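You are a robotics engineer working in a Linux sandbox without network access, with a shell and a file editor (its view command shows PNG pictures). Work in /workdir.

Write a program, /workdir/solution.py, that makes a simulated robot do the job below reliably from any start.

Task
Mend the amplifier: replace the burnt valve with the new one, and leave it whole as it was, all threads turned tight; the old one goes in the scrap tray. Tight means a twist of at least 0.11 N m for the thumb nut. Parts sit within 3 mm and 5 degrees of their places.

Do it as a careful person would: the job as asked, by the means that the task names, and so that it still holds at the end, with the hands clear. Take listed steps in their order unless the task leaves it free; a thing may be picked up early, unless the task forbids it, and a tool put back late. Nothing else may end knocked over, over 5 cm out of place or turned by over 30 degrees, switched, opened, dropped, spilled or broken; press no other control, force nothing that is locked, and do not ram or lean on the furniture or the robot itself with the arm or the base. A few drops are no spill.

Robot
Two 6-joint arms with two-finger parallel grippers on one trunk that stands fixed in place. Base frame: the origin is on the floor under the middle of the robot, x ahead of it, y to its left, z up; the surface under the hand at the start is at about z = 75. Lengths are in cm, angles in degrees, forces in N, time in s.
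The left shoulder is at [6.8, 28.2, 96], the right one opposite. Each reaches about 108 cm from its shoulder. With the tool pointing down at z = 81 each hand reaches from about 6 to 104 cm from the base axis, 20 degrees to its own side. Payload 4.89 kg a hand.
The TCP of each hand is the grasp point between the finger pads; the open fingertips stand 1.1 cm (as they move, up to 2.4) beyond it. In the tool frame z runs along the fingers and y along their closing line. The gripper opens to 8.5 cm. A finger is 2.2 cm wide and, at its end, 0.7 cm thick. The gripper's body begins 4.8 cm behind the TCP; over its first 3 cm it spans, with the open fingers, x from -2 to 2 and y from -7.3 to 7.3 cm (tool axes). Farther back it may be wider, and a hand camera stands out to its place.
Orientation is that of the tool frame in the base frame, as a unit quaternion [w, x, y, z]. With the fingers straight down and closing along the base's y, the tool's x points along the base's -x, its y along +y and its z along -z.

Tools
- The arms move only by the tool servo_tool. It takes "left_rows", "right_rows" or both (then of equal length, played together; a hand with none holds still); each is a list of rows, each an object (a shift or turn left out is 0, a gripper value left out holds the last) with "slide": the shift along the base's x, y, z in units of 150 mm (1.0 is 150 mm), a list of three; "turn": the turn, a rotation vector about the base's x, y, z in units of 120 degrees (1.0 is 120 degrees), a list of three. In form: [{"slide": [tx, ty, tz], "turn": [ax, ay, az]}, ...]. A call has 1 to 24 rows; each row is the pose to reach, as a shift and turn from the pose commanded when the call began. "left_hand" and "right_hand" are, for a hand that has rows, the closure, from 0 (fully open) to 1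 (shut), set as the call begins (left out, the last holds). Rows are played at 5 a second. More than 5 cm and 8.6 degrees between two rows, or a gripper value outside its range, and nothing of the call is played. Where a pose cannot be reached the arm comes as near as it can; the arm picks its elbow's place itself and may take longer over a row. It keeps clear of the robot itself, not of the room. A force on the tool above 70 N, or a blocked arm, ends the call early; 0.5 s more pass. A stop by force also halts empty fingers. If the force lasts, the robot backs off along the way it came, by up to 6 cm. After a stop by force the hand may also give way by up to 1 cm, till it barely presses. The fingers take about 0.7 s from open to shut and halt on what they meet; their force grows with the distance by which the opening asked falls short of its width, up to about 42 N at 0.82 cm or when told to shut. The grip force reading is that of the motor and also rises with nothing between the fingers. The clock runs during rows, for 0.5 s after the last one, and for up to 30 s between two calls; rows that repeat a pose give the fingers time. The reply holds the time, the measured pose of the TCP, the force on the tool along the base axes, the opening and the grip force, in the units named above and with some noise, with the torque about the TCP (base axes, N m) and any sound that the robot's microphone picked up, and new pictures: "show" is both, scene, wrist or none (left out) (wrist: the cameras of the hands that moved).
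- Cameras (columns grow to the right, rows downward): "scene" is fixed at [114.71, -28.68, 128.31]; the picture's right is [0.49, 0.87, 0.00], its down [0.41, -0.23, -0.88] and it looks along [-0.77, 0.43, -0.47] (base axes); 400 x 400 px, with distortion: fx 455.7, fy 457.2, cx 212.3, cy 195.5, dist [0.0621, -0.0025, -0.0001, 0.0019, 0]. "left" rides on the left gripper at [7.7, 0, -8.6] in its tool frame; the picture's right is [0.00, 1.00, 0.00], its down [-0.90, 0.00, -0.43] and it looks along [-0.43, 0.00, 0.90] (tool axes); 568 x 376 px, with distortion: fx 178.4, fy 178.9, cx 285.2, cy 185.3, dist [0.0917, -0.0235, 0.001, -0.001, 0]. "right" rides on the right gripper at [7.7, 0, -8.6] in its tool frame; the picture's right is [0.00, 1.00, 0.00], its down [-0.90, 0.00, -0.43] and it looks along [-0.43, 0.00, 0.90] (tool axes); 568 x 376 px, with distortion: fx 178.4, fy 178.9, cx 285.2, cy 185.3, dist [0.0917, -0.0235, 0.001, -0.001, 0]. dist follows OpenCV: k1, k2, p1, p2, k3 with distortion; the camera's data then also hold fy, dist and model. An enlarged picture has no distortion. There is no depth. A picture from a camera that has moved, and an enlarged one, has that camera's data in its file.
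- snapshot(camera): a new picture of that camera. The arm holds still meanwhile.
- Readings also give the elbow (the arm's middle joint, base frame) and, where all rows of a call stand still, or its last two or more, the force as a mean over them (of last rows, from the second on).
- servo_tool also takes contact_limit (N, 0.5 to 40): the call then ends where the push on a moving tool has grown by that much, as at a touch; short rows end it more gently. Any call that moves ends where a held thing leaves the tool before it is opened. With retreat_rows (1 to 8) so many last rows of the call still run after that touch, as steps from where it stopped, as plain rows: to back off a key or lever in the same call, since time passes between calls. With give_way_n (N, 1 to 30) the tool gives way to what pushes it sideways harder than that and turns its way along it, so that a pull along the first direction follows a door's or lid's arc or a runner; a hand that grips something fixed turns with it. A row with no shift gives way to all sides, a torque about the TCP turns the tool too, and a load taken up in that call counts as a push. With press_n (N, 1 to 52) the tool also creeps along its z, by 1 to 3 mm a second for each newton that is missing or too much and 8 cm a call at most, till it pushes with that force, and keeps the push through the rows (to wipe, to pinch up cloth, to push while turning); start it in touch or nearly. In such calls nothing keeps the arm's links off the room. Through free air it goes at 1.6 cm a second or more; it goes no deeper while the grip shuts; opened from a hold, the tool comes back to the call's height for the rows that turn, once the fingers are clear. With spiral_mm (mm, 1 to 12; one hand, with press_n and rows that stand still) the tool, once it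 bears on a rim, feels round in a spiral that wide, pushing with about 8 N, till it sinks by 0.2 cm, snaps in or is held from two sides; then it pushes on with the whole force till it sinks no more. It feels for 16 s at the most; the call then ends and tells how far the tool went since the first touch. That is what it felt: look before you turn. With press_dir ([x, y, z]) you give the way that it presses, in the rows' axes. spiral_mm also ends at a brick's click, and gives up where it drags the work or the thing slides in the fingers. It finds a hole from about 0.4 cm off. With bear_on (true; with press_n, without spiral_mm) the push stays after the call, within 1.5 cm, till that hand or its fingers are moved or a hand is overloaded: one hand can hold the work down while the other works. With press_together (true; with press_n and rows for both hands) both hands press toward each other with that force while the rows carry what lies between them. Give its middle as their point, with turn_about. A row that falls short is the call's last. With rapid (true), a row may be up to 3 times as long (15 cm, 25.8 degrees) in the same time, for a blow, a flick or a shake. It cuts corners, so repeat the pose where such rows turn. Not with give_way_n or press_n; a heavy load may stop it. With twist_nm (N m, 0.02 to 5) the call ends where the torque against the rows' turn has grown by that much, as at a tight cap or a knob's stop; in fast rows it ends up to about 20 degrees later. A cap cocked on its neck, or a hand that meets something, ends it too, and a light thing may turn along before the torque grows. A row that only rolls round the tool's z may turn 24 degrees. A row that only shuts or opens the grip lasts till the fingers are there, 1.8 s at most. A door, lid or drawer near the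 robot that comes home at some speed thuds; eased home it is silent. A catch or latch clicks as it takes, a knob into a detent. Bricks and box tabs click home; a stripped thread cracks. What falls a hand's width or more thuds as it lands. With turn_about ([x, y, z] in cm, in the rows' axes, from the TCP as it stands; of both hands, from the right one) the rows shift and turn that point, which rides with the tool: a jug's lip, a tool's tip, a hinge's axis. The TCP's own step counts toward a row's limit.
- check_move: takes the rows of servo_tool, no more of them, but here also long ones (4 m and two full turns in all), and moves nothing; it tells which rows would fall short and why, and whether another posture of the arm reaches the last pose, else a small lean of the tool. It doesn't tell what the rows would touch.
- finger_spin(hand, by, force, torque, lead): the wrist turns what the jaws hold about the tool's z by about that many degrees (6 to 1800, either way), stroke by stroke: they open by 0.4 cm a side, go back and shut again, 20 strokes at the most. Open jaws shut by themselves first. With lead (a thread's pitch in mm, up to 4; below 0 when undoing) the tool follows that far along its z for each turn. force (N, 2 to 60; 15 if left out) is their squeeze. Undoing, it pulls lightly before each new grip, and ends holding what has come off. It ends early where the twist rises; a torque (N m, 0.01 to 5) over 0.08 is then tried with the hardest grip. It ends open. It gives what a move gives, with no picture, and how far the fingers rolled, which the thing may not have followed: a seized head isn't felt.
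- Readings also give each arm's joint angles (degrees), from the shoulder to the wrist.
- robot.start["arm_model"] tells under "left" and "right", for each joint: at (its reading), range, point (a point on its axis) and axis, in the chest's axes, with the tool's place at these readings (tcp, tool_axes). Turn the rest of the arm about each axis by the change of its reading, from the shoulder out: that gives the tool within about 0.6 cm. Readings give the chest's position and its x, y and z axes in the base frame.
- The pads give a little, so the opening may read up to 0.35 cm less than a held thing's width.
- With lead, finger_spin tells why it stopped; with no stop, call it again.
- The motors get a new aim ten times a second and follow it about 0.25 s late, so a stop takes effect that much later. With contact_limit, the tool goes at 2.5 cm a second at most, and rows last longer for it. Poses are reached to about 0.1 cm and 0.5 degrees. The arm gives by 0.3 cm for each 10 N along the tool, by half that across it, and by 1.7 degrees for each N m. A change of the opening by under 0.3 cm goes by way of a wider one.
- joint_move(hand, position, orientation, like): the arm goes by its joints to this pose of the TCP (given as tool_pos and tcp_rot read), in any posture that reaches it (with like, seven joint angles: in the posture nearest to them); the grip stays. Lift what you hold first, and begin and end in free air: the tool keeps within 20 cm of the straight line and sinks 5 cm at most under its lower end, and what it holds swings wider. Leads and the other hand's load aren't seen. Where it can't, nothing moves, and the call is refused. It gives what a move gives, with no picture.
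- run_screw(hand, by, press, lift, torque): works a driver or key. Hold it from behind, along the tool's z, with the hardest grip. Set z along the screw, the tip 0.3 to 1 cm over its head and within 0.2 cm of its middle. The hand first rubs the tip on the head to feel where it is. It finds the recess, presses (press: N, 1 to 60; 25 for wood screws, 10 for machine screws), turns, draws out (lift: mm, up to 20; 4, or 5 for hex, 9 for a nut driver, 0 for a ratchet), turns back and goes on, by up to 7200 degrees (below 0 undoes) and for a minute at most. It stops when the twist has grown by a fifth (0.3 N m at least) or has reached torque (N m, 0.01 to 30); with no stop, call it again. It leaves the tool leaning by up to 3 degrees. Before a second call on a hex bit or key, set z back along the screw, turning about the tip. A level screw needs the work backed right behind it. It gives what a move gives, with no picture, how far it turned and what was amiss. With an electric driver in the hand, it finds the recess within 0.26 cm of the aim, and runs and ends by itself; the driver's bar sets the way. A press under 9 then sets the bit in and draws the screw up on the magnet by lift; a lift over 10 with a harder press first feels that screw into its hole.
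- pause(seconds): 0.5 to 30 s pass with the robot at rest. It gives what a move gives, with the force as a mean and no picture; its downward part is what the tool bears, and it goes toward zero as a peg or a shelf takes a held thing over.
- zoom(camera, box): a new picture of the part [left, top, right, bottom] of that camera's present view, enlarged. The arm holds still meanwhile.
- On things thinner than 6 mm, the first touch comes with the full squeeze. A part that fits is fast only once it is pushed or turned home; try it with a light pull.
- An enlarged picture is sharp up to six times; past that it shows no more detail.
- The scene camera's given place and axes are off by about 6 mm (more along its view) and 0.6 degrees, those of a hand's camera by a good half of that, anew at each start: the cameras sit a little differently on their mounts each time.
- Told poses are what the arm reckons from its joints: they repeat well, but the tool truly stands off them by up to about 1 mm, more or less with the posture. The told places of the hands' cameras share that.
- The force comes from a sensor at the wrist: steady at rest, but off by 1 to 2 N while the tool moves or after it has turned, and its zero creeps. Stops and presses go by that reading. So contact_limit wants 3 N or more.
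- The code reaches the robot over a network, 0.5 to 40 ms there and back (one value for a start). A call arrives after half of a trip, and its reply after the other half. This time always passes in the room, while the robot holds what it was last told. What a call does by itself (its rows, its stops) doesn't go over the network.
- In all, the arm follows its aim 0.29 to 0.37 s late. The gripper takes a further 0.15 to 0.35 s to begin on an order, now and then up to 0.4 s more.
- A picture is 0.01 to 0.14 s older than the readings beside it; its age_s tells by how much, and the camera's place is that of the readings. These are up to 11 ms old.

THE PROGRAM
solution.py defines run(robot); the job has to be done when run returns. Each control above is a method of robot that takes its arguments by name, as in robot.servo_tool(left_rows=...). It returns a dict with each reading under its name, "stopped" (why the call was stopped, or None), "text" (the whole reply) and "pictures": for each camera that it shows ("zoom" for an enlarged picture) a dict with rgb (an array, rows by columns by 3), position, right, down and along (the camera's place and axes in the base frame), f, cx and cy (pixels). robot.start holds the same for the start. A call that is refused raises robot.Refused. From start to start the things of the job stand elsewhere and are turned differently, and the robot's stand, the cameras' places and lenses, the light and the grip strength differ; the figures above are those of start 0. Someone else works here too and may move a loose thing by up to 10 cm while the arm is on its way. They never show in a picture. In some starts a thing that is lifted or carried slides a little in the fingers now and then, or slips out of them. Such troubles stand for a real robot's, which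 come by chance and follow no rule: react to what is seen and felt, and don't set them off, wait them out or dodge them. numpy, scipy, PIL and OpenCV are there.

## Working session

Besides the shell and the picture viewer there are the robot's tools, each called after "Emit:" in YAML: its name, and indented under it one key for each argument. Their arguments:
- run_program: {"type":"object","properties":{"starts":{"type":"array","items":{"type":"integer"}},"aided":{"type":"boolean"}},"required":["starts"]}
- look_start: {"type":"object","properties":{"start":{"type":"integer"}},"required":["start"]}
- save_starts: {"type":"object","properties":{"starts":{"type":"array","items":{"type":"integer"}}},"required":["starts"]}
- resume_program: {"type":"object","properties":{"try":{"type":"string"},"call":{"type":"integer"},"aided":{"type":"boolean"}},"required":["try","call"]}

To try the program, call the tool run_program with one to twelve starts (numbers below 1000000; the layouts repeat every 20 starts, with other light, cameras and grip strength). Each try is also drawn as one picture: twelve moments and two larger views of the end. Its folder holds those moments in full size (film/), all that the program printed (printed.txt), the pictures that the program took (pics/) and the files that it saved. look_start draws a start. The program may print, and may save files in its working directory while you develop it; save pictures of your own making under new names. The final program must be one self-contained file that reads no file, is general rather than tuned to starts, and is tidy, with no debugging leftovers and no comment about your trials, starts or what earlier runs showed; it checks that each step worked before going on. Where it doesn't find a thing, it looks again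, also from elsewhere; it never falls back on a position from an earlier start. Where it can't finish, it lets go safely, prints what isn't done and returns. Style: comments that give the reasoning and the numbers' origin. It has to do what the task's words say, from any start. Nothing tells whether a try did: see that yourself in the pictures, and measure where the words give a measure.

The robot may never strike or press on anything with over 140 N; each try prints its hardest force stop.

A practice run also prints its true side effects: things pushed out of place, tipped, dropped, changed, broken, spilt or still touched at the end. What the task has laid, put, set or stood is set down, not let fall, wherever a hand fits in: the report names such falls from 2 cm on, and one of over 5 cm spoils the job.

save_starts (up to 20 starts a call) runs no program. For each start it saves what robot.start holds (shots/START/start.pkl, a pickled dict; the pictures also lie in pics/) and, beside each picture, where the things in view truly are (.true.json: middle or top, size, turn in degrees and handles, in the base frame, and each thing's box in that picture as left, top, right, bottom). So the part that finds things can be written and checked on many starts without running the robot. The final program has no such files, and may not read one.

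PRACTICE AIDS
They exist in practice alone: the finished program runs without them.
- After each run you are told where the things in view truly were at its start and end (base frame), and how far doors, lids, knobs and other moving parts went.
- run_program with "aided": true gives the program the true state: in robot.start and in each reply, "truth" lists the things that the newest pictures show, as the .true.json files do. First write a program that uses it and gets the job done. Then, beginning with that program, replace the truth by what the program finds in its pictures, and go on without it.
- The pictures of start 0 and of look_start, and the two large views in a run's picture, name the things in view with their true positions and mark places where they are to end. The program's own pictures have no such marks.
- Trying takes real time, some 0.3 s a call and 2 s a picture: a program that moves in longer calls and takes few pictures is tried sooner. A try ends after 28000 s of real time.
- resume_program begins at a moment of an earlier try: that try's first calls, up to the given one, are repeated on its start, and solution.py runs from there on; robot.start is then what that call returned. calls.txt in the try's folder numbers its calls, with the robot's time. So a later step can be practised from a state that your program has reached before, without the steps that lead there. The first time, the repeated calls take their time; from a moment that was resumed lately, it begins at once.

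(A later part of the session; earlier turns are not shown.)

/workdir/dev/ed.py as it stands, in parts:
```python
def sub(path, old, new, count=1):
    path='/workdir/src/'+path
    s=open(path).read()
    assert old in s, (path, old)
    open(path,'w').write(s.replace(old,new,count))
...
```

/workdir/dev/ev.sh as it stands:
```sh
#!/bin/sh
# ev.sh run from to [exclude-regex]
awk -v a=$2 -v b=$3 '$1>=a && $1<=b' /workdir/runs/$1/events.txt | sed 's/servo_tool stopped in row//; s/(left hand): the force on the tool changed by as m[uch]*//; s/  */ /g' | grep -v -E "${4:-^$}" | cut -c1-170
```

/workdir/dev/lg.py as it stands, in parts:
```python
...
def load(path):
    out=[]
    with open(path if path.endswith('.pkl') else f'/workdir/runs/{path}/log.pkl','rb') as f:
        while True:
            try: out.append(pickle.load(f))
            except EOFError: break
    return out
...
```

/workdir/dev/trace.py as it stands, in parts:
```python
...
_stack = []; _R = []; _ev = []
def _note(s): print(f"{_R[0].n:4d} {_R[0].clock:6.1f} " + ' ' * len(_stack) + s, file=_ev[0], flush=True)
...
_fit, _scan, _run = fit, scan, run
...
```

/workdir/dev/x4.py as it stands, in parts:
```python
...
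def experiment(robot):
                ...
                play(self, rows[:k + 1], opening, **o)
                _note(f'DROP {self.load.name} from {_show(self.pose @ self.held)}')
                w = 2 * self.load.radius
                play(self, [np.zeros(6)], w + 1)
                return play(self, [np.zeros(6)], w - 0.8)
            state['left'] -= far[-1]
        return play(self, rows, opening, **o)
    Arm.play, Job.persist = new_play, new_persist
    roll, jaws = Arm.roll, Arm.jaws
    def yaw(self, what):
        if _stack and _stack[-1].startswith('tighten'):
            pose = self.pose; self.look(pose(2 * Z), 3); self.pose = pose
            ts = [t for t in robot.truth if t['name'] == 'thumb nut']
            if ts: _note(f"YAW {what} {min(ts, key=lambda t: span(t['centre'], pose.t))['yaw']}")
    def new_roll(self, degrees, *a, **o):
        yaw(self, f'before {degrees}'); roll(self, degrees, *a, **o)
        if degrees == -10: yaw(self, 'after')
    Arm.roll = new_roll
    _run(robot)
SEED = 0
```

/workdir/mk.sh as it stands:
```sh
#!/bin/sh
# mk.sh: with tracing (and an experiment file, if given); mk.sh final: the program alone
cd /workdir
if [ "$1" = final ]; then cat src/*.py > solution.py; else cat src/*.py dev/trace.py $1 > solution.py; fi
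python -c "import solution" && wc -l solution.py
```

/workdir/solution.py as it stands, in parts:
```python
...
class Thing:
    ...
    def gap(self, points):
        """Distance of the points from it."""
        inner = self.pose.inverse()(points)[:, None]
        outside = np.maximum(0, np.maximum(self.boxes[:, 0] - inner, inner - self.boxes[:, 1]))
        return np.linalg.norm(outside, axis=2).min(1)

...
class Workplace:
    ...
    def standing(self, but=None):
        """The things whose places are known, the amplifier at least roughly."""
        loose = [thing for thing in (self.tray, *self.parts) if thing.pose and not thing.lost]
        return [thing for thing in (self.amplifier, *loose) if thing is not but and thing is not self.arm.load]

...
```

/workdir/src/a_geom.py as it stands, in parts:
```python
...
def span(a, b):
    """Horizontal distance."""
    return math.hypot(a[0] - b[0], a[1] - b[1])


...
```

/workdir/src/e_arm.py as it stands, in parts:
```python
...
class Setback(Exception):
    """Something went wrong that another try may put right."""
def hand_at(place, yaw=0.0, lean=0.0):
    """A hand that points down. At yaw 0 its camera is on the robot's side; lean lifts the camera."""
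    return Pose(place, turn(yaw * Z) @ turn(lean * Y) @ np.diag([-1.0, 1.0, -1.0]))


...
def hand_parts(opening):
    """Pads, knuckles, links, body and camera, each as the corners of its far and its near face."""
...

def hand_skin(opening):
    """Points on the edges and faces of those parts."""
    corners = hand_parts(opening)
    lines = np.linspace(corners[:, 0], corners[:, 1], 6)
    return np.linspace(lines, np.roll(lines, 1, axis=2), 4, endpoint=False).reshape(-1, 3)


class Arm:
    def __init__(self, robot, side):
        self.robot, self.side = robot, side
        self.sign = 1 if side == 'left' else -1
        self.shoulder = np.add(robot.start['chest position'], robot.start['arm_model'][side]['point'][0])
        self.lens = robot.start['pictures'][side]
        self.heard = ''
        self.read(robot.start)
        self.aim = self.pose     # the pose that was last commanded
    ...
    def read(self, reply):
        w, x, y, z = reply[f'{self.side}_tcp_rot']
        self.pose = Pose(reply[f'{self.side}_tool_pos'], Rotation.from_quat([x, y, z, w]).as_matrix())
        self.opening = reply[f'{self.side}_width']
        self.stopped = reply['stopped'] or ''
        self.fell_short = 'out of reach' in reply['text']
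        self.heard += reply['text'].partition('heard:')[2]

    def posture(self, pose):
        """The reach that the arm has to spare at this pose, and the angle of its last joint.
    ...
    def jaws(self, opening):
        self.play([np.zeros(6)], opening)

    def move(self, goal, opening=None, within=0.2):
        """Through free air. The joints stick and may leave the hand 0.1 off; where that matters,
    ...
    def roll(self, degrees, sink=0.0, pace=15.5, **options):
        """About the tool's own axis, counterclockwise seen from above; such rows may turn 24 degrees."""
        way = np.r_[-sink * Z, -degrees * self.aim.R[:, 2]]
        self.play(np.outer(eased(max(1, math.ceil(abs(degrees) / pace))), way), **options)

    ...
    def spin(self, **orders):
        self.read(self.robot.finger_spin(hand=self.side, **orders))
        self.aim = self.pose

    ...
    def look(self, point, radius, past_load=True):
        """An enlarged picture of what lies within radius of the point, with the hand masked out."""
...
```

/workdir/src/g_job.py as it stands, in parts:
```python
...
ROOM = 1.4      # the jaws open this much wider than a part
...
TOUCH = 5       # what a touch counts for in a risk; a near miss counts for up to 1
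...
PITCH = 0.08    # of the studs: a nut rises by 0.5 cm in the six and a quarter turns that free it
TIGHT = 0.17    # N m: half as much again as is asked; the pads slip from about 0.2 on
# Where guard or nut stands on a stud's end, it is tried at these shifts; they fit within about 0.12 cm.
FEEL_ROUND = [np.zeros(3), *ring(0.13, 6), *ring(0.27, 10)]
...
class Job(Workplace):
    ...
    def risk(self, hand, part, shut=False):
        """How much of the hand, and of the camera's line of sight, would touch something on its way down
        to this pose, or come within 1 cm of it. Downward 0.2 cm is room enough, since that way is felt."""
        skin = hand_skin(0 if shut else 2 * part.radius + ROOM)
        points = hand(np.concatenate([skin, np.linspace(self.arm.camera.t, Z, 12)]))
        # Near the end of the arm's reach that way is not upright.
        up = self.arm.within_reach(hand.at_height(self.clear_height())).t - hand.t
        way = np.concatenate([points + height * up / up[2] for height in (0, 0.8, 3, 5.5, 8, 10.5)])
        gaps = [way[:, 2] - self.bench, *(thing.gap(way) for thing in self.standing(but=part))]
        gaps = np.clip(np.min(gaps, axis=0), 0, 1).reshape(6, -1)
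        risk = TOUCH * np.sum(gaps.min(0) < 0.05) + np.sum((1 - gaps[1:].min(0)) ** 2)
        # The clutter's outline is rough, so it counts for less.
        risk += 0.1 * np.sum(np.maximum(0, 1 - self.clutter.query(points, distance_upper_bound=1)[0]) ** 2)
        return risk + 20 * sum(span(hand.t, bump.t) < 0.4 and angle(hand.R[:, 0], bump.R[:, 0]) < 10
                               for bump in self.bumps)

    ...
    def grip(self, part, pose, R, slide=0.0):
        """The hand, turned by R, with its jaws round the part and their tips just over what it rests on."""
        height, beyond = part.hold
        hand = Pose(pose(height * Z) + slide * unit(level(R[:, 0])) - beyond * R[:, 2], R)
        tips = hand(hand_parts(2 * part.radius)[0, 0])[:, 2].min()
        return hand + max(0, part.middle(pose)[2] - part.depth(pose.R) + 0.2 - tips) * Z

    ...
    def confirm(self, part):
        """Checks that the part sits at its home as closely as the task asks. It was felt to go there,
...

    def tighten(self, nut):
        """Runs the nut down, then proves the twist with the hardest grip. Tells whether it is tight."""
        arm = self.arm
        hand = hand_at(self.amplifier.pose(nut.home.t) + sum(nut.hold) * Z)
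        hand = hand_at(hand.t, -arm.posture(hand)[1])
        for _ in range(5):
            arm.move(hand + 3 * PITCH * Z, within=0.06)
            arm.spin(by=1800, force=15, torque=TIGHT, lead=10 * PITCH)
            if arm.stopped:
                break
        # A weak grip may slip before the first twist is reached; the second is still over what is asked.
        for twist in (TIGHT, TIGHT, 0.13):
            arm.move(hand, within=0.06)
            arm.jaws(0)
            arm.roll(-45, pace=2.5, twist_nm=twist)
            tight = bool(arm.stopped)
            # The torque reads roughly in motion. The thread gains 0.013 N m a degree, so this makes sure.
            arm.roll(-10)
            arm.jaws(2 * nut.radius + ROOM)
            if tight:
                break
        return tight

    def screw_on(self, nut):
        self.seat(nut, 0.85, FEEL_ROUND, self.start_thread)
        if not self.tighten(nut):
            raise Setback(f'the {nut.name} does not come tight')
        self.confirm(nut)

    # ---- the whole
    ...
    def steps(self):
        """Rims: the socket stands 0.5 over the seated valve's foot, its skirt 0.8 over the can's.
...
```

```bash
cd /workdir; for s in 40 44 47 51; do echo "== $s"; grep -E "heard|STEP" runs/029_start$s/events.txt | sed -E "s/ +/ /g; s/ ! .*\['heard: ([a-z, ]*)'\] pos (\[[^]]*\]).*/ \1 \2/; s/^ ?([0-9]+) [0-9.]+/\1/" | tr '\n' '|'; echo; done; sh dev/ev.sh 029_start51 408 452 "fit|best" | head -40
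```

```text
== 40
0 STEP 0|65 STEP 1|90 STEP 2|115 STEP 3|137 STEP 4|146 pop [60.98, 12.91, 87.67]|157 STEP 5|176 pop [60.99, 12.94, 86.11]|208 STEP 6|238 snap [60.99, 12.87, 84.68]|249 STEP 7|276 snap [60.98, 12.9, 86.2]|287 STEP 8|329 STEP 9|381 STEP 10|434 STEP 11|
== 44
0 STEP 0|66 STEP 1|92 STEP 2|118 STEP 3|140 STEP 4|149 pop [61.05, 13.0, 87.66]|161 STEP 5|180 pop [61.02, 12.96, 86.06]|211 STEP 6|238 snap [60.88, 12.85, 84.91]|248 STEP 7|276 snap [60.96, 13.0, 86.19]|287 STEP 8|328 STEP 9|390 STEP 10|458 STEP 11|
== 47
0 STEP 0|64 STEP 1|89 STEP 2|113 STEP 3|135 STEP 4|144 pop [66.01, -2.16, 87.76]|156 STEP 5|175 pop [66.0, -2.13, 86.18]|207 STEP 6|237 snap [65.99, -2.1, 84.75]|248 STEP 7|273 snap [66.01, -2.12, 86.24]|284 STEP 8|345 STEP 9|410 STEP 10|463 STEP 11|
== 51
0 STEP 0|64 STEP 1|91 STEP 2|122 STEP 3|144 STEP 4|153 pop [75.98, 12.92, 87.71]|165 STEP 5|184 pop [76.0, 12.97, 86.14]|216 STEP 6|244 snap [75.73, 12.66, 84.59]|254 STEP 7|279 snap [76.01, 12.97, 86.15]|289 STEP 8|328 STEP 9|384 pop [71.87, 26.04, 79.29]|474 STEP 10|561 STEP 11|
 408 1134.4 = [71.78 26.17 74.96 y9.5 t0.0] ERR left nut [-0.02 0.07 -0. ] tilt 0.0/0
 411 1138.3 check_hold 
 411 1138.3 = held [-0.61 0.00 2.91 y-49.2 t150.2] slant 29.8 ERR left nut [ 0.02 -0.01 -0.06] tilt 0.0/0
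 411 1138.3 park left nut
 411 1138.3 = [80.71 46.94 77.86 y-30.0 t150.2]
 411 1138.3 carry [80.71 46.94 77.86 y-30.0 t150.2]
 417 1154.9 set_down [80.71 46.94 77.86 y-30.0 t150.2]
 420 1160.5 ! 14 [] pos [80.73, 46.88, 77.79] F [0.2, 0.9, 1.4] T -0.05 w 2.19
 422 1164.2 take left nut
 422 1164.2 = [81.50 46.48 77.63 y-14.8 t180.0]
 425 1173.3 glance left nut
 426 1173.3 = [81.57 46.44 75.03 y15.2 t0.1] ERR left nut [-0.03 0.04 0.07] tilt 0.1/0
 428 1176.2 glance left nut
 429 1176.2 = [81.56 46.43 75.03 y15.2 t0.1] ERR left nut [-0.04 0.03 0.07] tilt 0.1/0
 432 1179.5 check_hold 
 433 1179.5 = held [-0.12 -0.01 2.67 y-30.1 t178.2] slant -1.8 ERR left nut [-0.03 -0.01 -0.11] tilt 1.4/0
 433 1179.5 = [76.14 21.39 90.70 y-30.3 t178.2]
 433 1179.5 carry [76.14 21.39 90.70 y-30.3 t178.2]
 438 1200.3 check_hold 
 439 1200.3 = held [-0.12 -0.01 2.68 y-30.1 t178.2] slant -1.8 ERR left nut [-0.02 0.05 -0.09] tilt 0.3/2
 446 1210.2 ! 10 [] pos [76.08, 21.45, 91.09] F [-0.5, 0.9, -0.6] T 0.0 w 2.16
 446 1210.2 start_thread 0.39
 448 1216.5 ! 4 [] pos [76.12, 21.52, 91.06] F [-0.5, -0.2, -0.1] T -0.02 w 2.16
 448 1216.5 = True
 449 1217.8 tighten left nut
```

View /workdir/runs/029_start51/film.png

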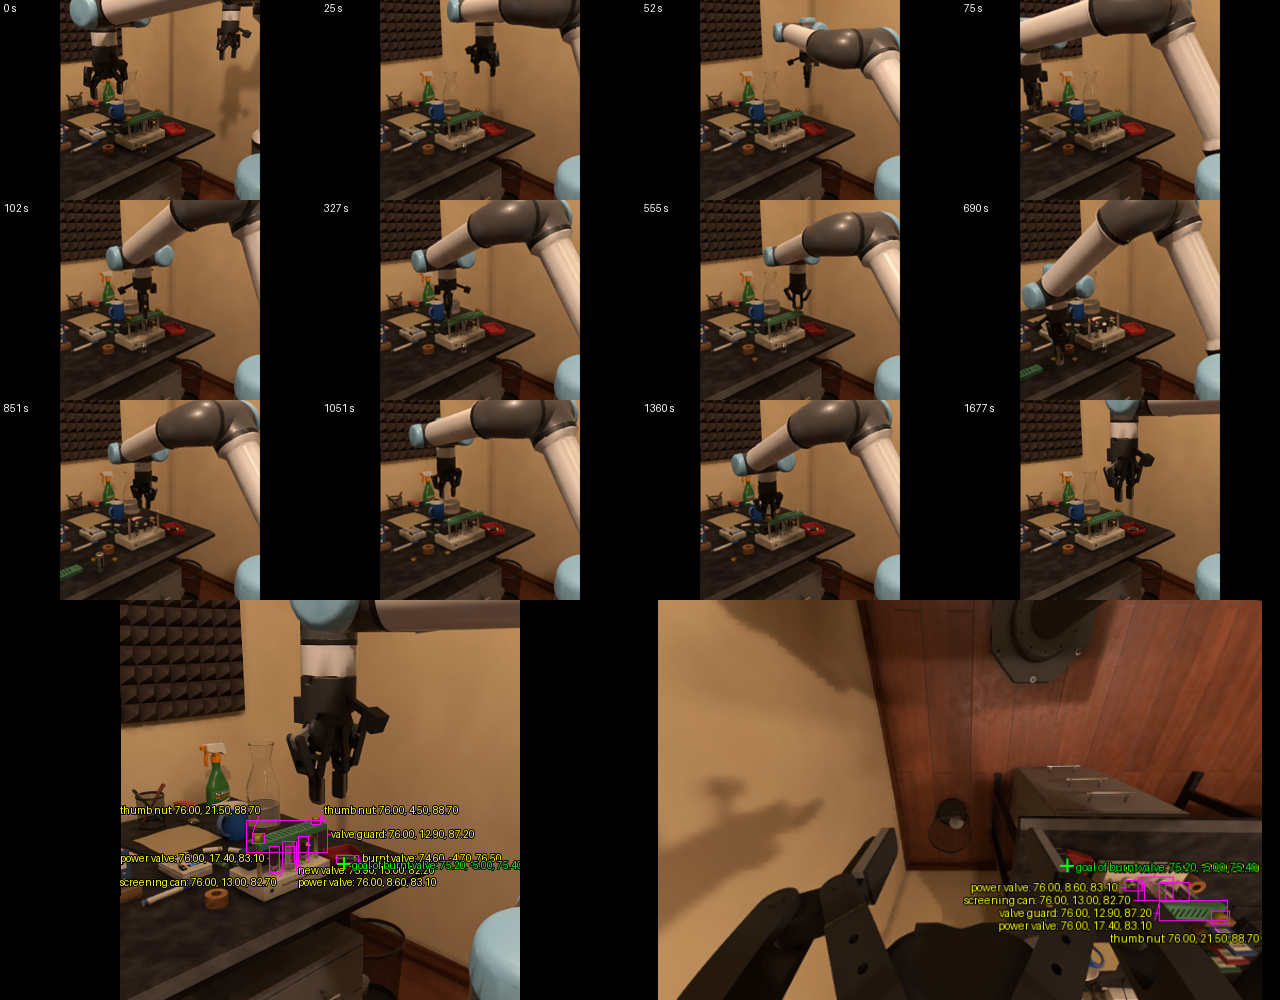

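```bash
cd /workdir; cat > dev/pop.py <<'EOF'
import pickle,sys
def log(f):
    with open(f,'rb') as h:
        while True:
            try: yield pickle.load(h)
            except EOFError: return
d,a,b=sys.argv[1],int(sys.argv[2]),int(sys.argv[3])
for n,(name,st,kw,r) in enumerate(log(f'/workdir/runs/{d}/log.pkl')):
    if a<=n<=b:
        if 'heard' in r['text']: print(n,[l for l in r['text'].split('\n') if 'heard' in l or 'stopped' in l or l.startswith('left_') and ('force' in l or 'torque' in l)])
        if name=='zoom':
            print(n,' | '.join(f"{t['name'][:9]} {t.get('centre')} {t.get('tilt')} y{t.get('yaw')}" for t in r.get('truth',[]) if t['name'] in('power valve','screening can','valve guard','new valve','burnt valve')))
EOF
python dev/pop.py 029_start51 370 402 | cut -c1-330; echo; python dev/pop.py 028_start136 796 843 | cut -c1-330; grep -l . runs/*/events.txt | while read f; do grep -H "pop" $f | awk -v f=$f '{print}' | grep -v -E "w (2\.[0-9]+)$" ; done | sed 's/  */ /g' | cut -c1-220 | head -20
```

```text
370 valve gua [76.1, 12.9, 87.2] 0 y-90.0 | new valve [75.9, 13.0, 82.2] 1 y162.0 | power val [76.0, 17.4, 83.1] 0 y-90.0 | power val [76.0, 8.6, 83.1] 0 y-90.0 | screening [76.0, 13.0, 82.7] 0 y-89.0 | burnt val [74.6, -4.7, 76.5] 90 y-46.0
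372 valve gua [76.1, 12.9, 87.2] 0 y-90.0 | new valve [75.9, 13.0, 82.2] 1 y162.0 | power val [76.0, 17.4, 83.1] 0 y-90.0 | power val [76.0, 8.6, 83.1] 0 y-90.0 | screening [76.0, 13.0, 82.7] 0 y-89.0 | burnt val [74.6, -4.7, 76.5] 90 y-46.0
375 valve gua [76.1, 12.9, 87.2] 0 y-90.0 | new valve [75.9, 13.0, 82.2] 1 y162.0 | power val [76.0, 17.4, 83.1] 0 y-90.0 | power val [76.0, 8.6, 83.1] 0 y-90.0 | screening [76.0, 13.0, 82.7] 0 y-89.0 | burnt val [74.6, -4.7, 76.5] 90 y-46.0
378 valve gua [76.1, 12.9, 87.2] 0 y-90.0 | new valve [75.9, 13.0, 82.2] 1 y162.0 | power val [76.0, 17.4, 83.1] 0 y-90.0 | power val [76.0, 8.6, 83.1] 0 y-90.0 | screening [76.0, 13.0, 82.7] 0 y-89.0 | burnt val [74.6, -4.7, 76.5] 90 y-46.0
382 valve gua [76.1, 12.9, 87.2] 0 y-90.0 | new valve [75.9, 13.0, 82.2] 1 y162.0 | power val [76.0, 17.4, 83.1] 0 y-90.0 | power val [76.0, 8.6, 83.1] 0 y-90.0 | screening [76.0, 13.0, 82.7] 0 y-89.0 | burnt val [74.6, -4.7, 76.5] 90 y-46.0
384 ['left_wrist_force: [-0.3, 0.0, 0.5]', 'left_ft_torque: [-0.07, -0.08, 0.0]', 'left_gripper_force: 0.0', 'heard: pop', "stopped in row 4 (left hand): the force on the tool changed by as much as was asked; the commanded pose now lies on the row's line, as far along as the tool got"]
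389 valve gua [76.0, 12.9, 87.2] 0 y-90.0 | new valve [75.9, 13.0, 82.2] 1 y162.0 | power val [76.0, 17.4, 83.1] 0 y-90.0 | power val [76.0, 8.6, 83.1] 0 y-90.0 | screening [76.0, 13.0, 82.7] 0 y-89.0 | burnt val [74.6, -4.7, 76.5] 90 y-46.0
394 valve gua [76.0, 12.9, 87.2] 0 y-90.0 | new valve [75.9, 13.0, 82.2] 1 y162.0 | power val [76.0, 17.4, 83.1] 0 y-90.0 | power val [76.0, 8.6, 83.1] 0 y-90.0 | screening [76.0, 13.0, 82.7] 0 y-89.0 | burnt val [74.6, -4.7, 76.5] 90 y-46.0
401 valve gua [76.0, 12.9, 87.2] 0 y-90.0 | new valve [75.9, 13.0, 82.2] 1 y162.0 | power val [76.0, 17.4, 83.1] 0 y-90.0 | power val [76.0, 8.6, 83.1] 0 y-90.0 | screening [76.0, 13.0, 82.7] 0 y-89.0 | burnt val [74.6, -4.7, 76.5] 90 y-46.0

798 valve gua [76.0, 3.0, 87.2] 0 y-90.0 | new valve [68.5, 16.2, 77.8] 0 y-95.0 | power val [76.0, 7.4, 83.1] 0 y-90.0 | power val [76.0, -1.4, 83.1] 0 y-90.0 | screening [76.0, 3.0, 82.7] 0 y-90.0 | burnt val [76.0, 3.0, 82.2] 0 y-90.0
806 valve gua [76.0, 3.0, 87.2] 0 y-90.0 | new valve [68.5, 16.2, 77.8] 0 y-95.0 | power val [76.0, 7.4, 83.1] 0 y-90.0 | power val [76.0, -1.4, 83.1] 0 y-90.0 | screening [76.0, 3.0, 82.7] 0 y-90.0 | burnt val [76.0, 3.0, 82.2] 0 y-90.0
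813 ['left_wrist_force: [0.4, -1.1, -0.3]', 'left_ft_torque: [-0.02, 0.06, 0.03]', 'left_gripper_force: 24.8', 'heard: pop', "stopped in row 9 (left hand): the force on the tool changed by as much as was asked; the commanded pose now lies on the row's line, as far along as the tool got"]
829 valve gua [76.0, 3.0, 87.2] 0 y-90.0 | new valve [68.5, 16.2, 77.8] 0 y-95.0 | power val [76.0, 7.4, 83.1] 0 y-90.0 | power val [76.0, -1.4, 83.1] 0 y-90.0 | screening [76.0, 3.0, 82.7] 0 y-90.0 | burnt val [76.0, 3.0, 82.2] 0 y-90.0
832 valve gua [76.0, 3.0, 87.2] 0 y-90.0 | new valve [68.5, 16.2, 77.8] 0 y-95.0 | power val [76.0, 7.4, 83.1] 0 y-90.0 | power val [76.0, -1.4, 83.1] 0 y-90.0 | screening [76.0, 3.0, 82.7] 0 y-90.0 | burnt val [76.0, 3.0, 82.2] 0 y-90.0
835 valve gua [76.0, 3.0, 87.2] 0 y-90.0 | new valve [68.5, 16.2, 77.8] 0 y-95.0 | power val [76.0, 7.4, 83.1] 0 y-90.0 | power val [76.0, -1.4, 83.1] 0 y-90.0 | screening [76.0, 3.0, 82.7] 0 y-90.0 | burnt val [76.0, 3.0, 82.2] 0 y-90.0
837 valve gua [76.0, 3.0, 87.2] 0 y-90.0 | new valve [68.5, 16.2, 77.8] 0 y-95.0 | power val [76.0, 7.4, 83.1] 0 y-90.0 | power val [76.0, -1.4, 83.1] 0 y-90.0 | screening [76.0, 3.0, 82.7] 0 y-90.0 | burnt val [76.0, 3.0, 82.2] 0 y-90.0
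840 valve gua [76.0, 3.0, 87.2] 0 y-90.0 | new valve [68.5, 16.2, 77.8] 0 y-95.0 | power val [76.0, 7.4, 83.1] 0 y-90.0 | power val [76.0, -1.4, 83.1] 0 y-90.0 | screening [76.0, 3.0, 82.7] 0 y-90.0 | burnt val [76.0, 3.0, 82.2] 0 y-90.0
843 valve gua [76.0, 3.0, 87.2] 0 y-90.0 | new valve [68.5, 16.2, 77.8] 0 y-95.0 | power val [76.0, 7.4, 83.1] 0 y-90.0 | power val [76.0, -1.4, 83.1] 0 y-90.0 | screening [76.0, 3.0, 82.7] 0 y-90.0 | burnt val [76.0, 3.0, 82.2] 0 y-90.0
runs/015_start10/events.txt: feel 187.1 stopped in row 1 (left hand): the force on the tool changed by as much as was asked; the commanded pose now lies on the row's line, as far along as the tool got [63.04 4.03 79.11] 
runs/019_start0/events.txt: 135 606.3 ! servo_tool ['heard: pop'] pos [60.97, 12.96, 93.29] F [0.2, 0.0, -0.5] T -0.02 w 3.03
runs/019_start15/events.txt: 132 605.0 ! servo_tool ['heard: pop'] pos [81.03, 2.93, 93.26] F [-0.1, 0.1, -0.9] T -0.01 w 3.04
runs/020_start10/events.txt: 132 624.0 ! servo_tool ['heard: pop'] pos [71.09, 12.94, 93.27] F [0.1, -0.6, -0.3] T -0.01 w 3.04
runs/020_start12/events.txt: 171 657.9 ! servo_tool ['heard: pop'] pos [60.93, 2.87, 93.24] F [0.1, -0.2, -1.2] T -0.02 w 3.04
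runs/020_start13/events.txt: 132 602.0 ! servo_tool ['heard: pop'] pos [66.01, 12.89, 93.2] F [0.6, -0.8, 0.7] T -0.02 w 3.04
runs/020_start5/events.txt: 134 603.5 ! servo_tool ['heard: pop'] pos [66.02, 12.92, 93.24] F [-0.6, 0.3, -1.1] T -0.01 w 3.04
runs/020_start7/events.txt: 168 801.2 ! servo_tool ['heard: pop'] pos [66.04, -2.01, 93.22] F [-0.1, -0.1, -0.9] T -0.02 w 3.04
runs/021_start2/events.txt: 135 627.2 ! servo_tool ['heard: pop'] pos [76.05, 7.92, 86.11] F [-0.1, 0.4, -0.6] T -0.02 w 3.04
runs/021_start3/events.txt: 139 629.0 ! servo_tool ['heard: pop'] pos [70.98, 17.97, 93.35] F [0.2, -0.3, -0.9] T -0.01 w 3.04
runs/021_start3/events.txt: 177 686.1 ! servo_tool ['heard: pop'] pos [70.99, 17.96, 93.28] F [0.5, -0.4, -0.5] T 0.0 w 3.04
runs/021_start4/events.txt: 144 651.5 ! servo_tool ['heard: pop'] pos [60.99, 12.99, 93.13] F [-0.1, 0.1, -0.6] T 0.01 w 3.04
runs/021_start6/events.txt: 142 642.8 ! servo_tool ['heard: pop'] pos [76.09, 17.89, 93.2] F [0.5, -0.2, -0.3] T 0.01 w 3.05
runs/021_start8/events.txt: 182 709.8 ! servo_tool ['heard: pop'] pos [61.06, 3.0, 93.29] F [-0.2, 0.6, -1.0] T -0.04 w 3.04
runs/021_start9/events.txt: 141 634.9 ! servo_tool ['heard: pop'] pos [65.94, -2.04, 91.87] F [0.3, -0.4, -0.5] T -0.05 w 3.03
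runs/022_start21/events.txt: 138 642.1 ! servo_tool ['heard: pop'] pos [65.96, 7.87, 93.2] F [-0.1, 0.0, -0.8] T -0.01 w 3.04
runs/022_start22/events.txt: 140 650.7 ! servo_tool ['heard: pop'] pos [75.99, 7.87, 93.3] F [0.5, -0.2, -0.7] T -0.02 w 3.04
runs/022_start23/events.txt: 139 627.3 ! servo_tool ['heard: pop'] pos [70.98, 17.94, 93.23] F [-1.3, -0.3, -0.8] T -0.01 w 3.03
runs/022_start24/events.txt: 145 773.9 ! servo_tool ['heard: pop'] pos [60.96, 12.85, 93.18] F [0.4, -0.3, -1.6] T 0.0 w 3.04
runs/022_start26/events.txt: 139 639.7 ! servo_tool ['heard: pop'] pos [75.98, 18.05, 93.25] F [0.5, -0.5, -0.7] T 0.0 w 3.04
```

```bash
cd /workdir; for f in runs/0{19,2?}_*/events.txt; do awk -v f=$f '/ take /{last=$0} /pop/{ if (last !~ /take (can|burnt|new)/) print f, $0, "|", last}' $f; done | sed 's/  */ /g; s/stopped in row.*much//' | cut -c1-200
cat > /tmp/e3.py <<'EOF'
from ed import *
between('e_arm.py', "def hand_skin(opening):", "class Arm:", '''def hand_skin(opening):
    """Points on the sides and far faces of those parts, hardly farther apart than a post is wide."""
    def between(a, b):
        return np.linspace(a, b, max(4, math.ceil(np.linalg.norm(b - a, axis=1).max() / 1.2) + 1))
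    rims = [rim for far, near in hand_parts(opening) for rim in (*between(far, near), *between(far, far.mean(0))[1:])]
    points = np.concatenate([between(rim, np.roll(rim, 1, axis=0)).reshape(-1, 3) for rim in rims])
    return points[np.unique(np.round(points / 0.5), axis=0, return_index=True)[1]]


''')
between('g_job.py', "        way = np.concatenate([points + height * up", "        risk = TOUCH", '''        way = np.concatenate([points + height * up / up[2] for height in (0, 0.8, 4, 8)])
        # What lies under a thing cannot be reached from above either.
        gaps = [thing.gap(np.maximum(way, (-np.inf, -np.inf, thing.pose.t[2]))) for thing in self.standing(but=part)]
        gaps = np.clip(np.min([*gaps, way[:, 2] - self.bench], axis=0), 0, 1).reshape(4, -1)
''')
sub('g_job.py', "TIGHT = 0.17    # N m: half as much again as is asked; the pads slip from about 0.2 on\n", "TIGHT = 0.11    # N m, as the task asks\n")
between('g_job.py', "    def tighten(self, nut):", "    def screw_on(self, nut):", '''    def tighten(self, nut):
        """Runs the nut down and pulls it up with the hardest grip. Gives the twist that it has borne."""
        arm = self.arm
        hand = hand_at(self.amplifier.pose(nut.home.t) + sum(nut.hold) * Z)
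        hand = hand_at(hand.t, -arm.posture(hand)[1])
        for _ in range(5):
            arm.move(hand + 3 * PITCH * Z, within=0.06)
            arm.spin(by=1800, force=15, torque=1.5 * TIGHT, lead=10 * PITCH)
            if arm.stopped:
                break
        arm.move(hand, within=0.06)
        zero, twists = arm.twist, [0]
        arm.jaws(0)
        # The torque reads well only at rest, hence the small steps. The pads ride over the nut's
        # twelve faces and bite once on each, with 0.2 to 0.35 N m; the steps cover two faces.
        while max(twists) < 2 * TIGHT and len(twists) < 25:
            arm.roll(-2.5)
            twists.append(arm.twist - zero)
        arm.jaws(2 * nut.radius + ROOM)
        # The zero creeps as the wrist turns.
        return max(twists) - max(0, arm.twist - zero)

''')
sub('g_job.py', """        if not self.tighten(nut):
            raise Setback(f'the {nut.name} does not come tight')
        self.confirm(nut)
""", """        twist = self.tighten(nut)
        if twist < 1.2 * TIGHT:     # with room for the reading's noise of 0.01
            raise Setback(f'the {nut.name} does not come tight')
        self.confirm(nut)
        print(f'The {nut.name} has borne a twist of {twist:.2f} N m.')
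""")
sub('e_arm.py', "        self.opening = reply[f'{self.side}_width']\n", "        self.opening, self.twist = reply[f'{self.side}_width'], reply[f'{self.side}_ft_torque'][2]\n")
EOF
PYTHONPATH=dev:$PYTHONPATH python /tmp/e3.py; grep -n -A12 "def risk" src/g_job.py; ./mk.sh final; python -c "
import solution as s, time
t=time.time(); print(len(s.hand_skin(3.5)), time.time()-t)"; cat dev/t33.py | head -60
```

```text
runs/025_start100/events.txt 741 1606.5 ! servo_tool ['heard: pop'] pos [55.87, 12.48, 81.69] F [-0.1, -0.2, 0.1] T 0.04 w 3.52 | 739 1598.8 take right nut
runs/025_start101/events.txt 181 691.5 ! servo_tool stopped in row 15 (left hand): the force on the tool changed by as muc ['heard: pop'] pos [60.33, 8.11, 87.2] F [-0.1, 0.1, -0.1] T 0.0 w 5.85 | 161
runs/025_start101/events.txt 188 706.8 ! servo_tool ['heard: pop'] pos [60.29, 8.12, 93.54] F [-0.1, -0.2, -0.5] T 0.0 w 6.8 | 186 703.7 take RAISED the hand met something on its way down
runs/025_start101/events.txt 193 719.9 ! servo_tool ['heard: pop'] pos [60.31, 8.12, 93.57] F [-0.5, -0.2, -0.1] T -0.01 w 6.77 | 191 716.8 take RAISED the hand met something on its way down
runs/025_start101/events.txt 198 732.4 ! servo_tool ['heard: pop'] pos [60.33, 8.11, 93.55] F [-0.2, -0.5, -0.3] T 0.0 w 6.83 | 196 729.3 take RAISED the hand met something on its way down
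runs/025_start101/events.txt 203 745.0 ! servo_tool ['heard: pop'] pos [60.34, 8.15, 93.53] F [0.3, 0.3, 0.7] T 0.0 w 6.8 | 201 741.8 take RAISED the hand met something on its way down
runs/025_start101/events.txt 208 757.7 ! servo_tool ['heard: pop'] pos [60.33, 8.13, 93.49] F [0.1, 0.1, 0.3] T 0.0 w 6.77 | 206 754.4 take RAISED the hand met something on its way down
runs/025_start101/events.txt 213 770.2 ! servo_tool ['heard: pop'] pos [60.36, 8.17, 93.51] F [-0.2, -0.2, 0.1] T -0.01 w 6.83 | 211 767.1 take RAISED the hand met something on its way down
runs/025_start101/events.txt 223 795.1 ! servo_tool ['heard: pop'] pos [60.33, 8.15, 93.55] F [-0.1, 0.2, -0.1] T -0.02 w 6.8 | 221 792.0 take RAISED the hand met something on its way down
runs/025_start104/events.txt 583 1296.1 ! servo_tool stopped in row 11 (left hand): the force on the tool changed by as muc ['heard: pop'] pos [61.42, 24.98, 89.15] F [-0.1, 0.0, 0.3] T 0.0 w 3.55 | 5
runs/028_start136/events.txt 813 1829.0 ! servo_tool  ['heard: pop'] pos [74.96, -8.55, 89.97] F [0.4, -1.1, -0.3] T 0.03 w 0.0 | 810 1819.8 take right nut
runs/029_start51/events.txt 384 1090.9 ! servo_tool  ['heard: pop'] pos [71.87, 26.04, 79.29] F [-0.3, 0.0, 0.5] T 0.0 w 3.56 | 338 1023.4 take left nut
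31:    def risk(self, hand, part, shut=False):
32-        """How much of the hand, and of the camera's line of sight, would touch something on its way down
33-        to this pose, or come within 1 cm of it. Downward 0.2 cm is room enough, since that way is felt."""
34-        skin = hand_skin(0 if shut else 2 * part.radius + ROOM)
35-        points = hand(np.concatenate([skin, np.linspace(self.arm.camera.t, Z, 12)]))
36-        # Near the end of the arm's reach that way is not upright.
37-        up = self.arm.within_reach(hand.at_height(self.clear_height())).t - hand.t
38-        way = np.concatenate([points + height * up / up[2] for height in (0, 0.8, 4, 8)])
39-        # What lies under a thing cannot be reached from above either.
40-        gaps = [thing.gap(np.maximum(way, (-np.inf, -np.inf, thing.pose.t[2]))) for thing in self.standing(but=part)]
41-        gaps = np.clip(np.min([*gaps, way[:, 2] - self.bench], axis=0), 0, 1).reshape(4, -1)
42-        risk = TOUCH * np.sum(gaps.min(0) < 0.05) + np.sum((1 - gaps[1:].min(0)) ** 2)
43-        # The clutter's outline is rough, so it counts for less.
1487 solution.py
1316 0.003308534622192383
# plans of park, discard and seat, played on the fake robot
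from fake import *
ims=[]
for run in sys.argv[1:]:
    L=load(run); r=Fake(L); J=Job(r); J.take_stock(); A=J.arm
    A.feel=lambda goal,force=4,pace=.5: (A.move(goal),False)[1]
    paths=[]; h0=J.relief()
    def grab(part):
        t=time.process_time(); hand=J.best(part,J.grips(part)); t=time.process_time()-t
        print(f'    grip {t:.2f}s slant {slant_of(hand.R.T@part.pose.R):.0f} usual {J.usual(part,part.pose,hand)} risk {J.risk(hand,part):.2f} held',np.round((hand.inverse()@part.pose).t,2))
        J.travel(hand,2*part.radius); A.move(hand)
        A.load,A.held,part.fitted=part,A.pose.inverse()@part.pose,False; A.move(A.aim+1.5*Z)
        return A.posture(hand)[1]
    def go(part,hand,w0):
        k=len(r.path); t=time.process_time(); n=r.n; J.carry(hand); t=time.process_time()-t
        P=np.array([(p@A.held).t for p in r.path[k:]]); paths.append(P)
        d=np.r_[0,np.linalg.norm(np.diff(P[:,:2],axis=0),axis=1)]
        ws=[A.posture(p)[1] for p in r.path[k:]]
        print(f'  {part.name:12s} {t:.1f}s calls {r.n-n} len {d.sum():.0f} mean h {(d*(P[:,2]-75)).sum()/d.sum():.1f} wrist {w0:.0f}->{A.posture(hand)[1]:.0f} [{min(ws):.0f} {max(ws):.0f}] spare {min(A.posture(p)[0] for p in r.path[k:]):.1f} at',np.round(J.amplifier.pose.inverse()(hand.t),0))
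        A.move(hand); J.release(); J.rise()
    print(run)
    for part in (*J.nuts,J.guard,J.can):
        w=grab(part); J.set_down=lambda hand: None; got=[]
        c=J.carry; J.carry=lambda hand: got.append(hand); t=time.process_time(); J.park(part); print(f'    park {time.process_time()-t:.2f}s'); J.carry=c; go(part,got[0],w)
    w=grab(J.burnt); go(J.burnt,J.lowered([J.tray.pose(0.4*Z)],[0],min((J.slant() - 45) % 180 - 45, STEEPEST - 3)),w)
    for part in (J.valve,J.can,J.guard,*J.nuts):
        pre=J.hand_home(part); w=grab(part); hand=J.hand_home(part); 
        if angle(pre.R[:,0],hand.R[:,0])>3: print('   sighted at other turn',angle(pre.R[:,0],hand.R[:,0]))
        go(part,hand,w); part.fitted=True
    h=np.roll(h0,130,axis=1)[70:210,60:280]
    im=np.ascontiguousarray(cv2.applyColorMap(np.uint8(np.clip(h*8,0,255)),cv2.COLORMAP_BONE)[...,::-1])
    im=cv2.resize(im,None,fx=3,fy=3,interpolation=cv2.INTER_NEAREST)
    for P in paths:
        uv=np.c_[(P[:,1]*2+70)*3,(P[:,0]*2-70)*3].astype(int)
        for a,b,z in zip(uv,uv[1:],P[:,2]):
            c=cv2.applyColorMap(np.uint8([[np.clip((z-75)*16,0,255)]]),cv2.COLORMAP_TURBO)[0,0,::-1].tolist(); cv2.line(im,tuple(a.tolist()),tuple(b.tolist()),c,2)
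    ims.append(im[::-1,::-1])
cv2.imwrite('/workdir/view/m.png',np.vstack([np.hstack(ims[i:i+2]) for i in range(0,len(ims),2)])[...,::-1])
```

```bash
cd /workdir; cat > /tmp/e4.py <<'EOF'
from ed import *
sub('e_arm.py', """    rims = [rim for far, near in hand_parts(opening) for rim in (*between(far, near), *between(far, far.mean(0))[1:])]
    points = np.concatenate([between(rim, np.roll(rim, 1, axis=0)).reshape(-1, 3) for rim in rims])
""", """    loops = [loop for far, near in hand_parts(opening) for loop in (*between(far, near), *between(far, far.mean(0)))]
    points = np.concatenate([between(loop, np.roll(loop, 1, axis=0)).reshape(-1, 3) for loop in loops])
""")
EOF
PYTHONPATH=dev:$PYTHONPATH python /tmp/e4.py; ./mk.sh final; cd dev; time python t33.py 022_start21 022_start37 2>&1 | cut -c1-140; cat fake.py | head -50
```

```text
1487 solution.py
022_start21
    grip 0.01s slant 0 usual True risk 0.00 held [-0.  -0.   2.6]
    park 0.15s
  left nut     1.1s calls 5 len 10 mean h 12.3 wrist -79->-86 [-86 -79] spare 23.8 at [-5. 17.  3.]
    grip 0.01s slant 0 usual True risk 0.00 held [-0.  -0.   2.6]
    park 0.16s
  right nut    1.1s calls 6 len 14 mean h 10.7 wrist -65->-42 [-65 -42] spare 11.7 at [ -6. -16.   3.]
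    grip 0.01s slant 0 usual True risk 0.00 held [ 0.  -0.   2.4]
    park 0.12s
  guard        1.5s calls 6 len 59 mean h 5.6 wrist -72->-105 [-109 -69] spare 20.2 at [ 5. 38.  2.]
    grip 0.01s slant 0 usual True risk 0.00 held [-0. -0.  7.]
    park 0.14s
  can          1.2s calls 6 len 41 mean h 4.1 wrist -72->-103 [-103 -70] spare 20.1 at [-5. 33.  7.]
    grip 0.01s slant 0 usual True risk 0.00 held [-0.   -0.    5.35]
  burnt valve  1.2s calls 7 len 32 mean h 6.4 wrist -72->-137 [-144 -70] spare 17.3 at [  2. -21.   4.]
    grip 0.07s slant -0 usual True risk 0.00 held [0.   0.   5.35]
  new valve    1.2s calls 6 len 33 mean h 3.7 wrist -89->-72 [-89 -70] spare 22.1 at [ 0.  0. 10.]
    grip 0.07s slant 0 usual True risk 0.00 held [ 0. -0.  7.]
  can          1.2s calls 5 len 39 mean h 5.0 wrist -103->-72 [-102 -70] spare 20.1 at [-0.  0. 11.]
    grip 0.01s slant -0 usual True risk 0.00 held [ 0.  -0.   2.4]
  guard        1.4s calls 6 len 59 mean h 5.6 wrist -105->-72 [-109 -69] spare 20.2 at [ 0.  0. 14.]
    grip 0.09s slant -0 usual False risk 0.00 held [0.  0.  2.6]
  left nut     1.1s calls 3 len 10 mean h 15.4 wrist 4->146 [4 146] spare 23.8 at [ 0.  8. 16.]
    grip 0.07s slant 0 usual True risk 0.00 held [-0.   0.   2.6]
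  right nut    1.1s calls 2 len 10 mean h 15.4 wrist 153->145 [145 153] spare 15.8 at [-0. -9. 16.]
022_start37
    grip 0.01s slant -0 usual True risk 0.00 held [ 0.  -0.   2.6]
    park 0.15s
  left nut     1.1s calls 5 len 13 mean h 10.8 wrist -78->-89 [-89 -78] spare 28.1 at [-5. 20.  3.]
    grip 0.01s slant -0 usual True risk 0.00 held [ 0.  -0.   2.6]
    park 0.17s
  right nut    1.1s calls 6 len 14 mean h 10.8 wrist -63->-40 [-63 -40] spare 15.4 at [ -6. -16.   3.]
    grip 0.01s slant 0 usual True risk 0.00 held [-0.  -0.   2.4]
    park 0.12s
  guard        1.4s calls 6 len 43 mean h 8.2 wrist -70->-107 [-107 -70] spare 24.4 at [-1. 36.  2.]
    grip 0.01s slant -0 usual True risk 0.00 held [ 0. -0.  7.]
    park 0.13s
  can          1.1s calls 6 len 39 mean h 8.6 wrist -70->-100 [-100 -70] spare 18.5 at [ 8. 32.  7.]
    grip 0.01s slant -0 usual True risk 0.00 held [ 0.   -0.    5.35]
  burnt valve  1.2s calls 7 len 31 mean h 6.7 wrist -70->-134 [-143 -68] spare 20.5 at [  2. -21.   4.]
    grip 0.07s slant 0 usual True risk 0.00 held [-0.    0.    5.35]
  new valve    1.1s calls 4 len 14 mean h 4.6 wrist -57->-70 [-70 -59] spare 26.3 at [ 0. -0. 10.]
    grip 0.07s slant 0 usual True risk 0.00 held [ 0. -0.  7.]
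  can          1.2s calls 5 len 37 mean h 9.0 wrist -100->-70 [-99 -70] spare 18.5 at [-0.  0. 11.]
    grip 0.01s slant -0 usual True risk 0.00 held [-0.   0.   2.4]
  guard        1.5s calls 6 len 47 mean h 7.5 wrist -107->-70 [-107 -67] spare 24.4 at [ 0.  0. 14.]
    grip 0.08s slant 0 usual True risk 0.00 held [-0.   0.   2.6]
   sighted at other turn 15.000000000000782
  left nut     0.8s calls 4 len 13 mean h 11.1 wrist 151->162 [151 162] spare 28.1 at [-0.  8. 16.]
    grip 0.07s slant 0 usual True risk 0.00 held [-0.   0.   2.6]
  right nut    1.0s calls 2 len 10 mean h 15.5 wrist 155->147 [147 155] spare 19.5 at [-0. -9. 16.]
# a robot that moves as told and shows the logged pictures in their order
from rv import *
import time
class Fake:
    Refused=type('Refused',(Exception,),{})
    def __init__(s,L,first=0):
        s.L=L; s.start=dict(L[0][3]); s.start['pictures']={c:pic(L[0][3],c) for c in L[0][3]['pictures']}
        s.z=[i for i,(n,t,k,d) in enumerate(L) if n=='zoom' and i>=first]
        s.state={k:v for k,v in s.start.items() if k!='pictures'}; s.path=[]; s.n=0
    def zoom(s,camera,box):
        s.i=s.z.pop(0); return {'pictures':{'zoom':pic(s.L[s.i][3])}}
    def put(s,side,p):
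        q=Rotation.from_matrix(p.R).as_quat(); s.state[side+'_tool_pos']=p.t.tolist(); s.state[side+'_tcp_rot']=[q[3],*q[:3]]
    def servo_tool(s,**k):
        s.n+=1
        for side in('left','right'):
            if side+'_rows' in k:
                p0=tool(s.state,side); last=np.zeros(6)
                assert 1<=len(k[side+'_rows'])<=24
                for r in k[side+'_rows']:
                    q=np.r_[np.array(r['slide'])*15,np.array(r['turn'])*120]; p=p0.nudged(q); s.path.append(p)
                    assert np.linalg.norm((q-last)[:3])<5 and np.linalg.norm((q-last)[3:])<24; last=q
                s.put(side,p)
                if side+'_hand' in k: s.state[side+'_width']=8.5*(1-k[side+'_hand'])
        return {**s.state,'stopped':None,'text':''}
real	0m45.146s
user	0m44.968s
sys	0m1.002s
```

```bash
cd /workdir; python - <<'EOF'
s=open('dev/x4.py').read()
a=s.index("    roll, jaws = Arm.roll, Arm.jaws"); b=s.index("    _run(robot)")
s=s[:a]+'''    jaws = Arm.jaws
    def new_jaws(self, opening):
        jaws(self, opening)
        if _stack and _stack[-1].startswith('tighten'):
            pose = self.pose; self.look(pose(2 * Z), 3); self.pose = pose
            ts = [t for t in robot.truth if t['name'] == 'thumb nut']
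            if ts: _note(f"YAW {opening:.0f} {min(ts, key=lambda t: span(t['centre'], pose.t))['yaw']}")
    Arm.jaws = new_jaws
'''+s[b:]
open('dev/x4.py','w').write(s)
EOF
./mk.sh dev/x4.py; cp -r src dev/src_031
```

```text
1627 solution.py
```

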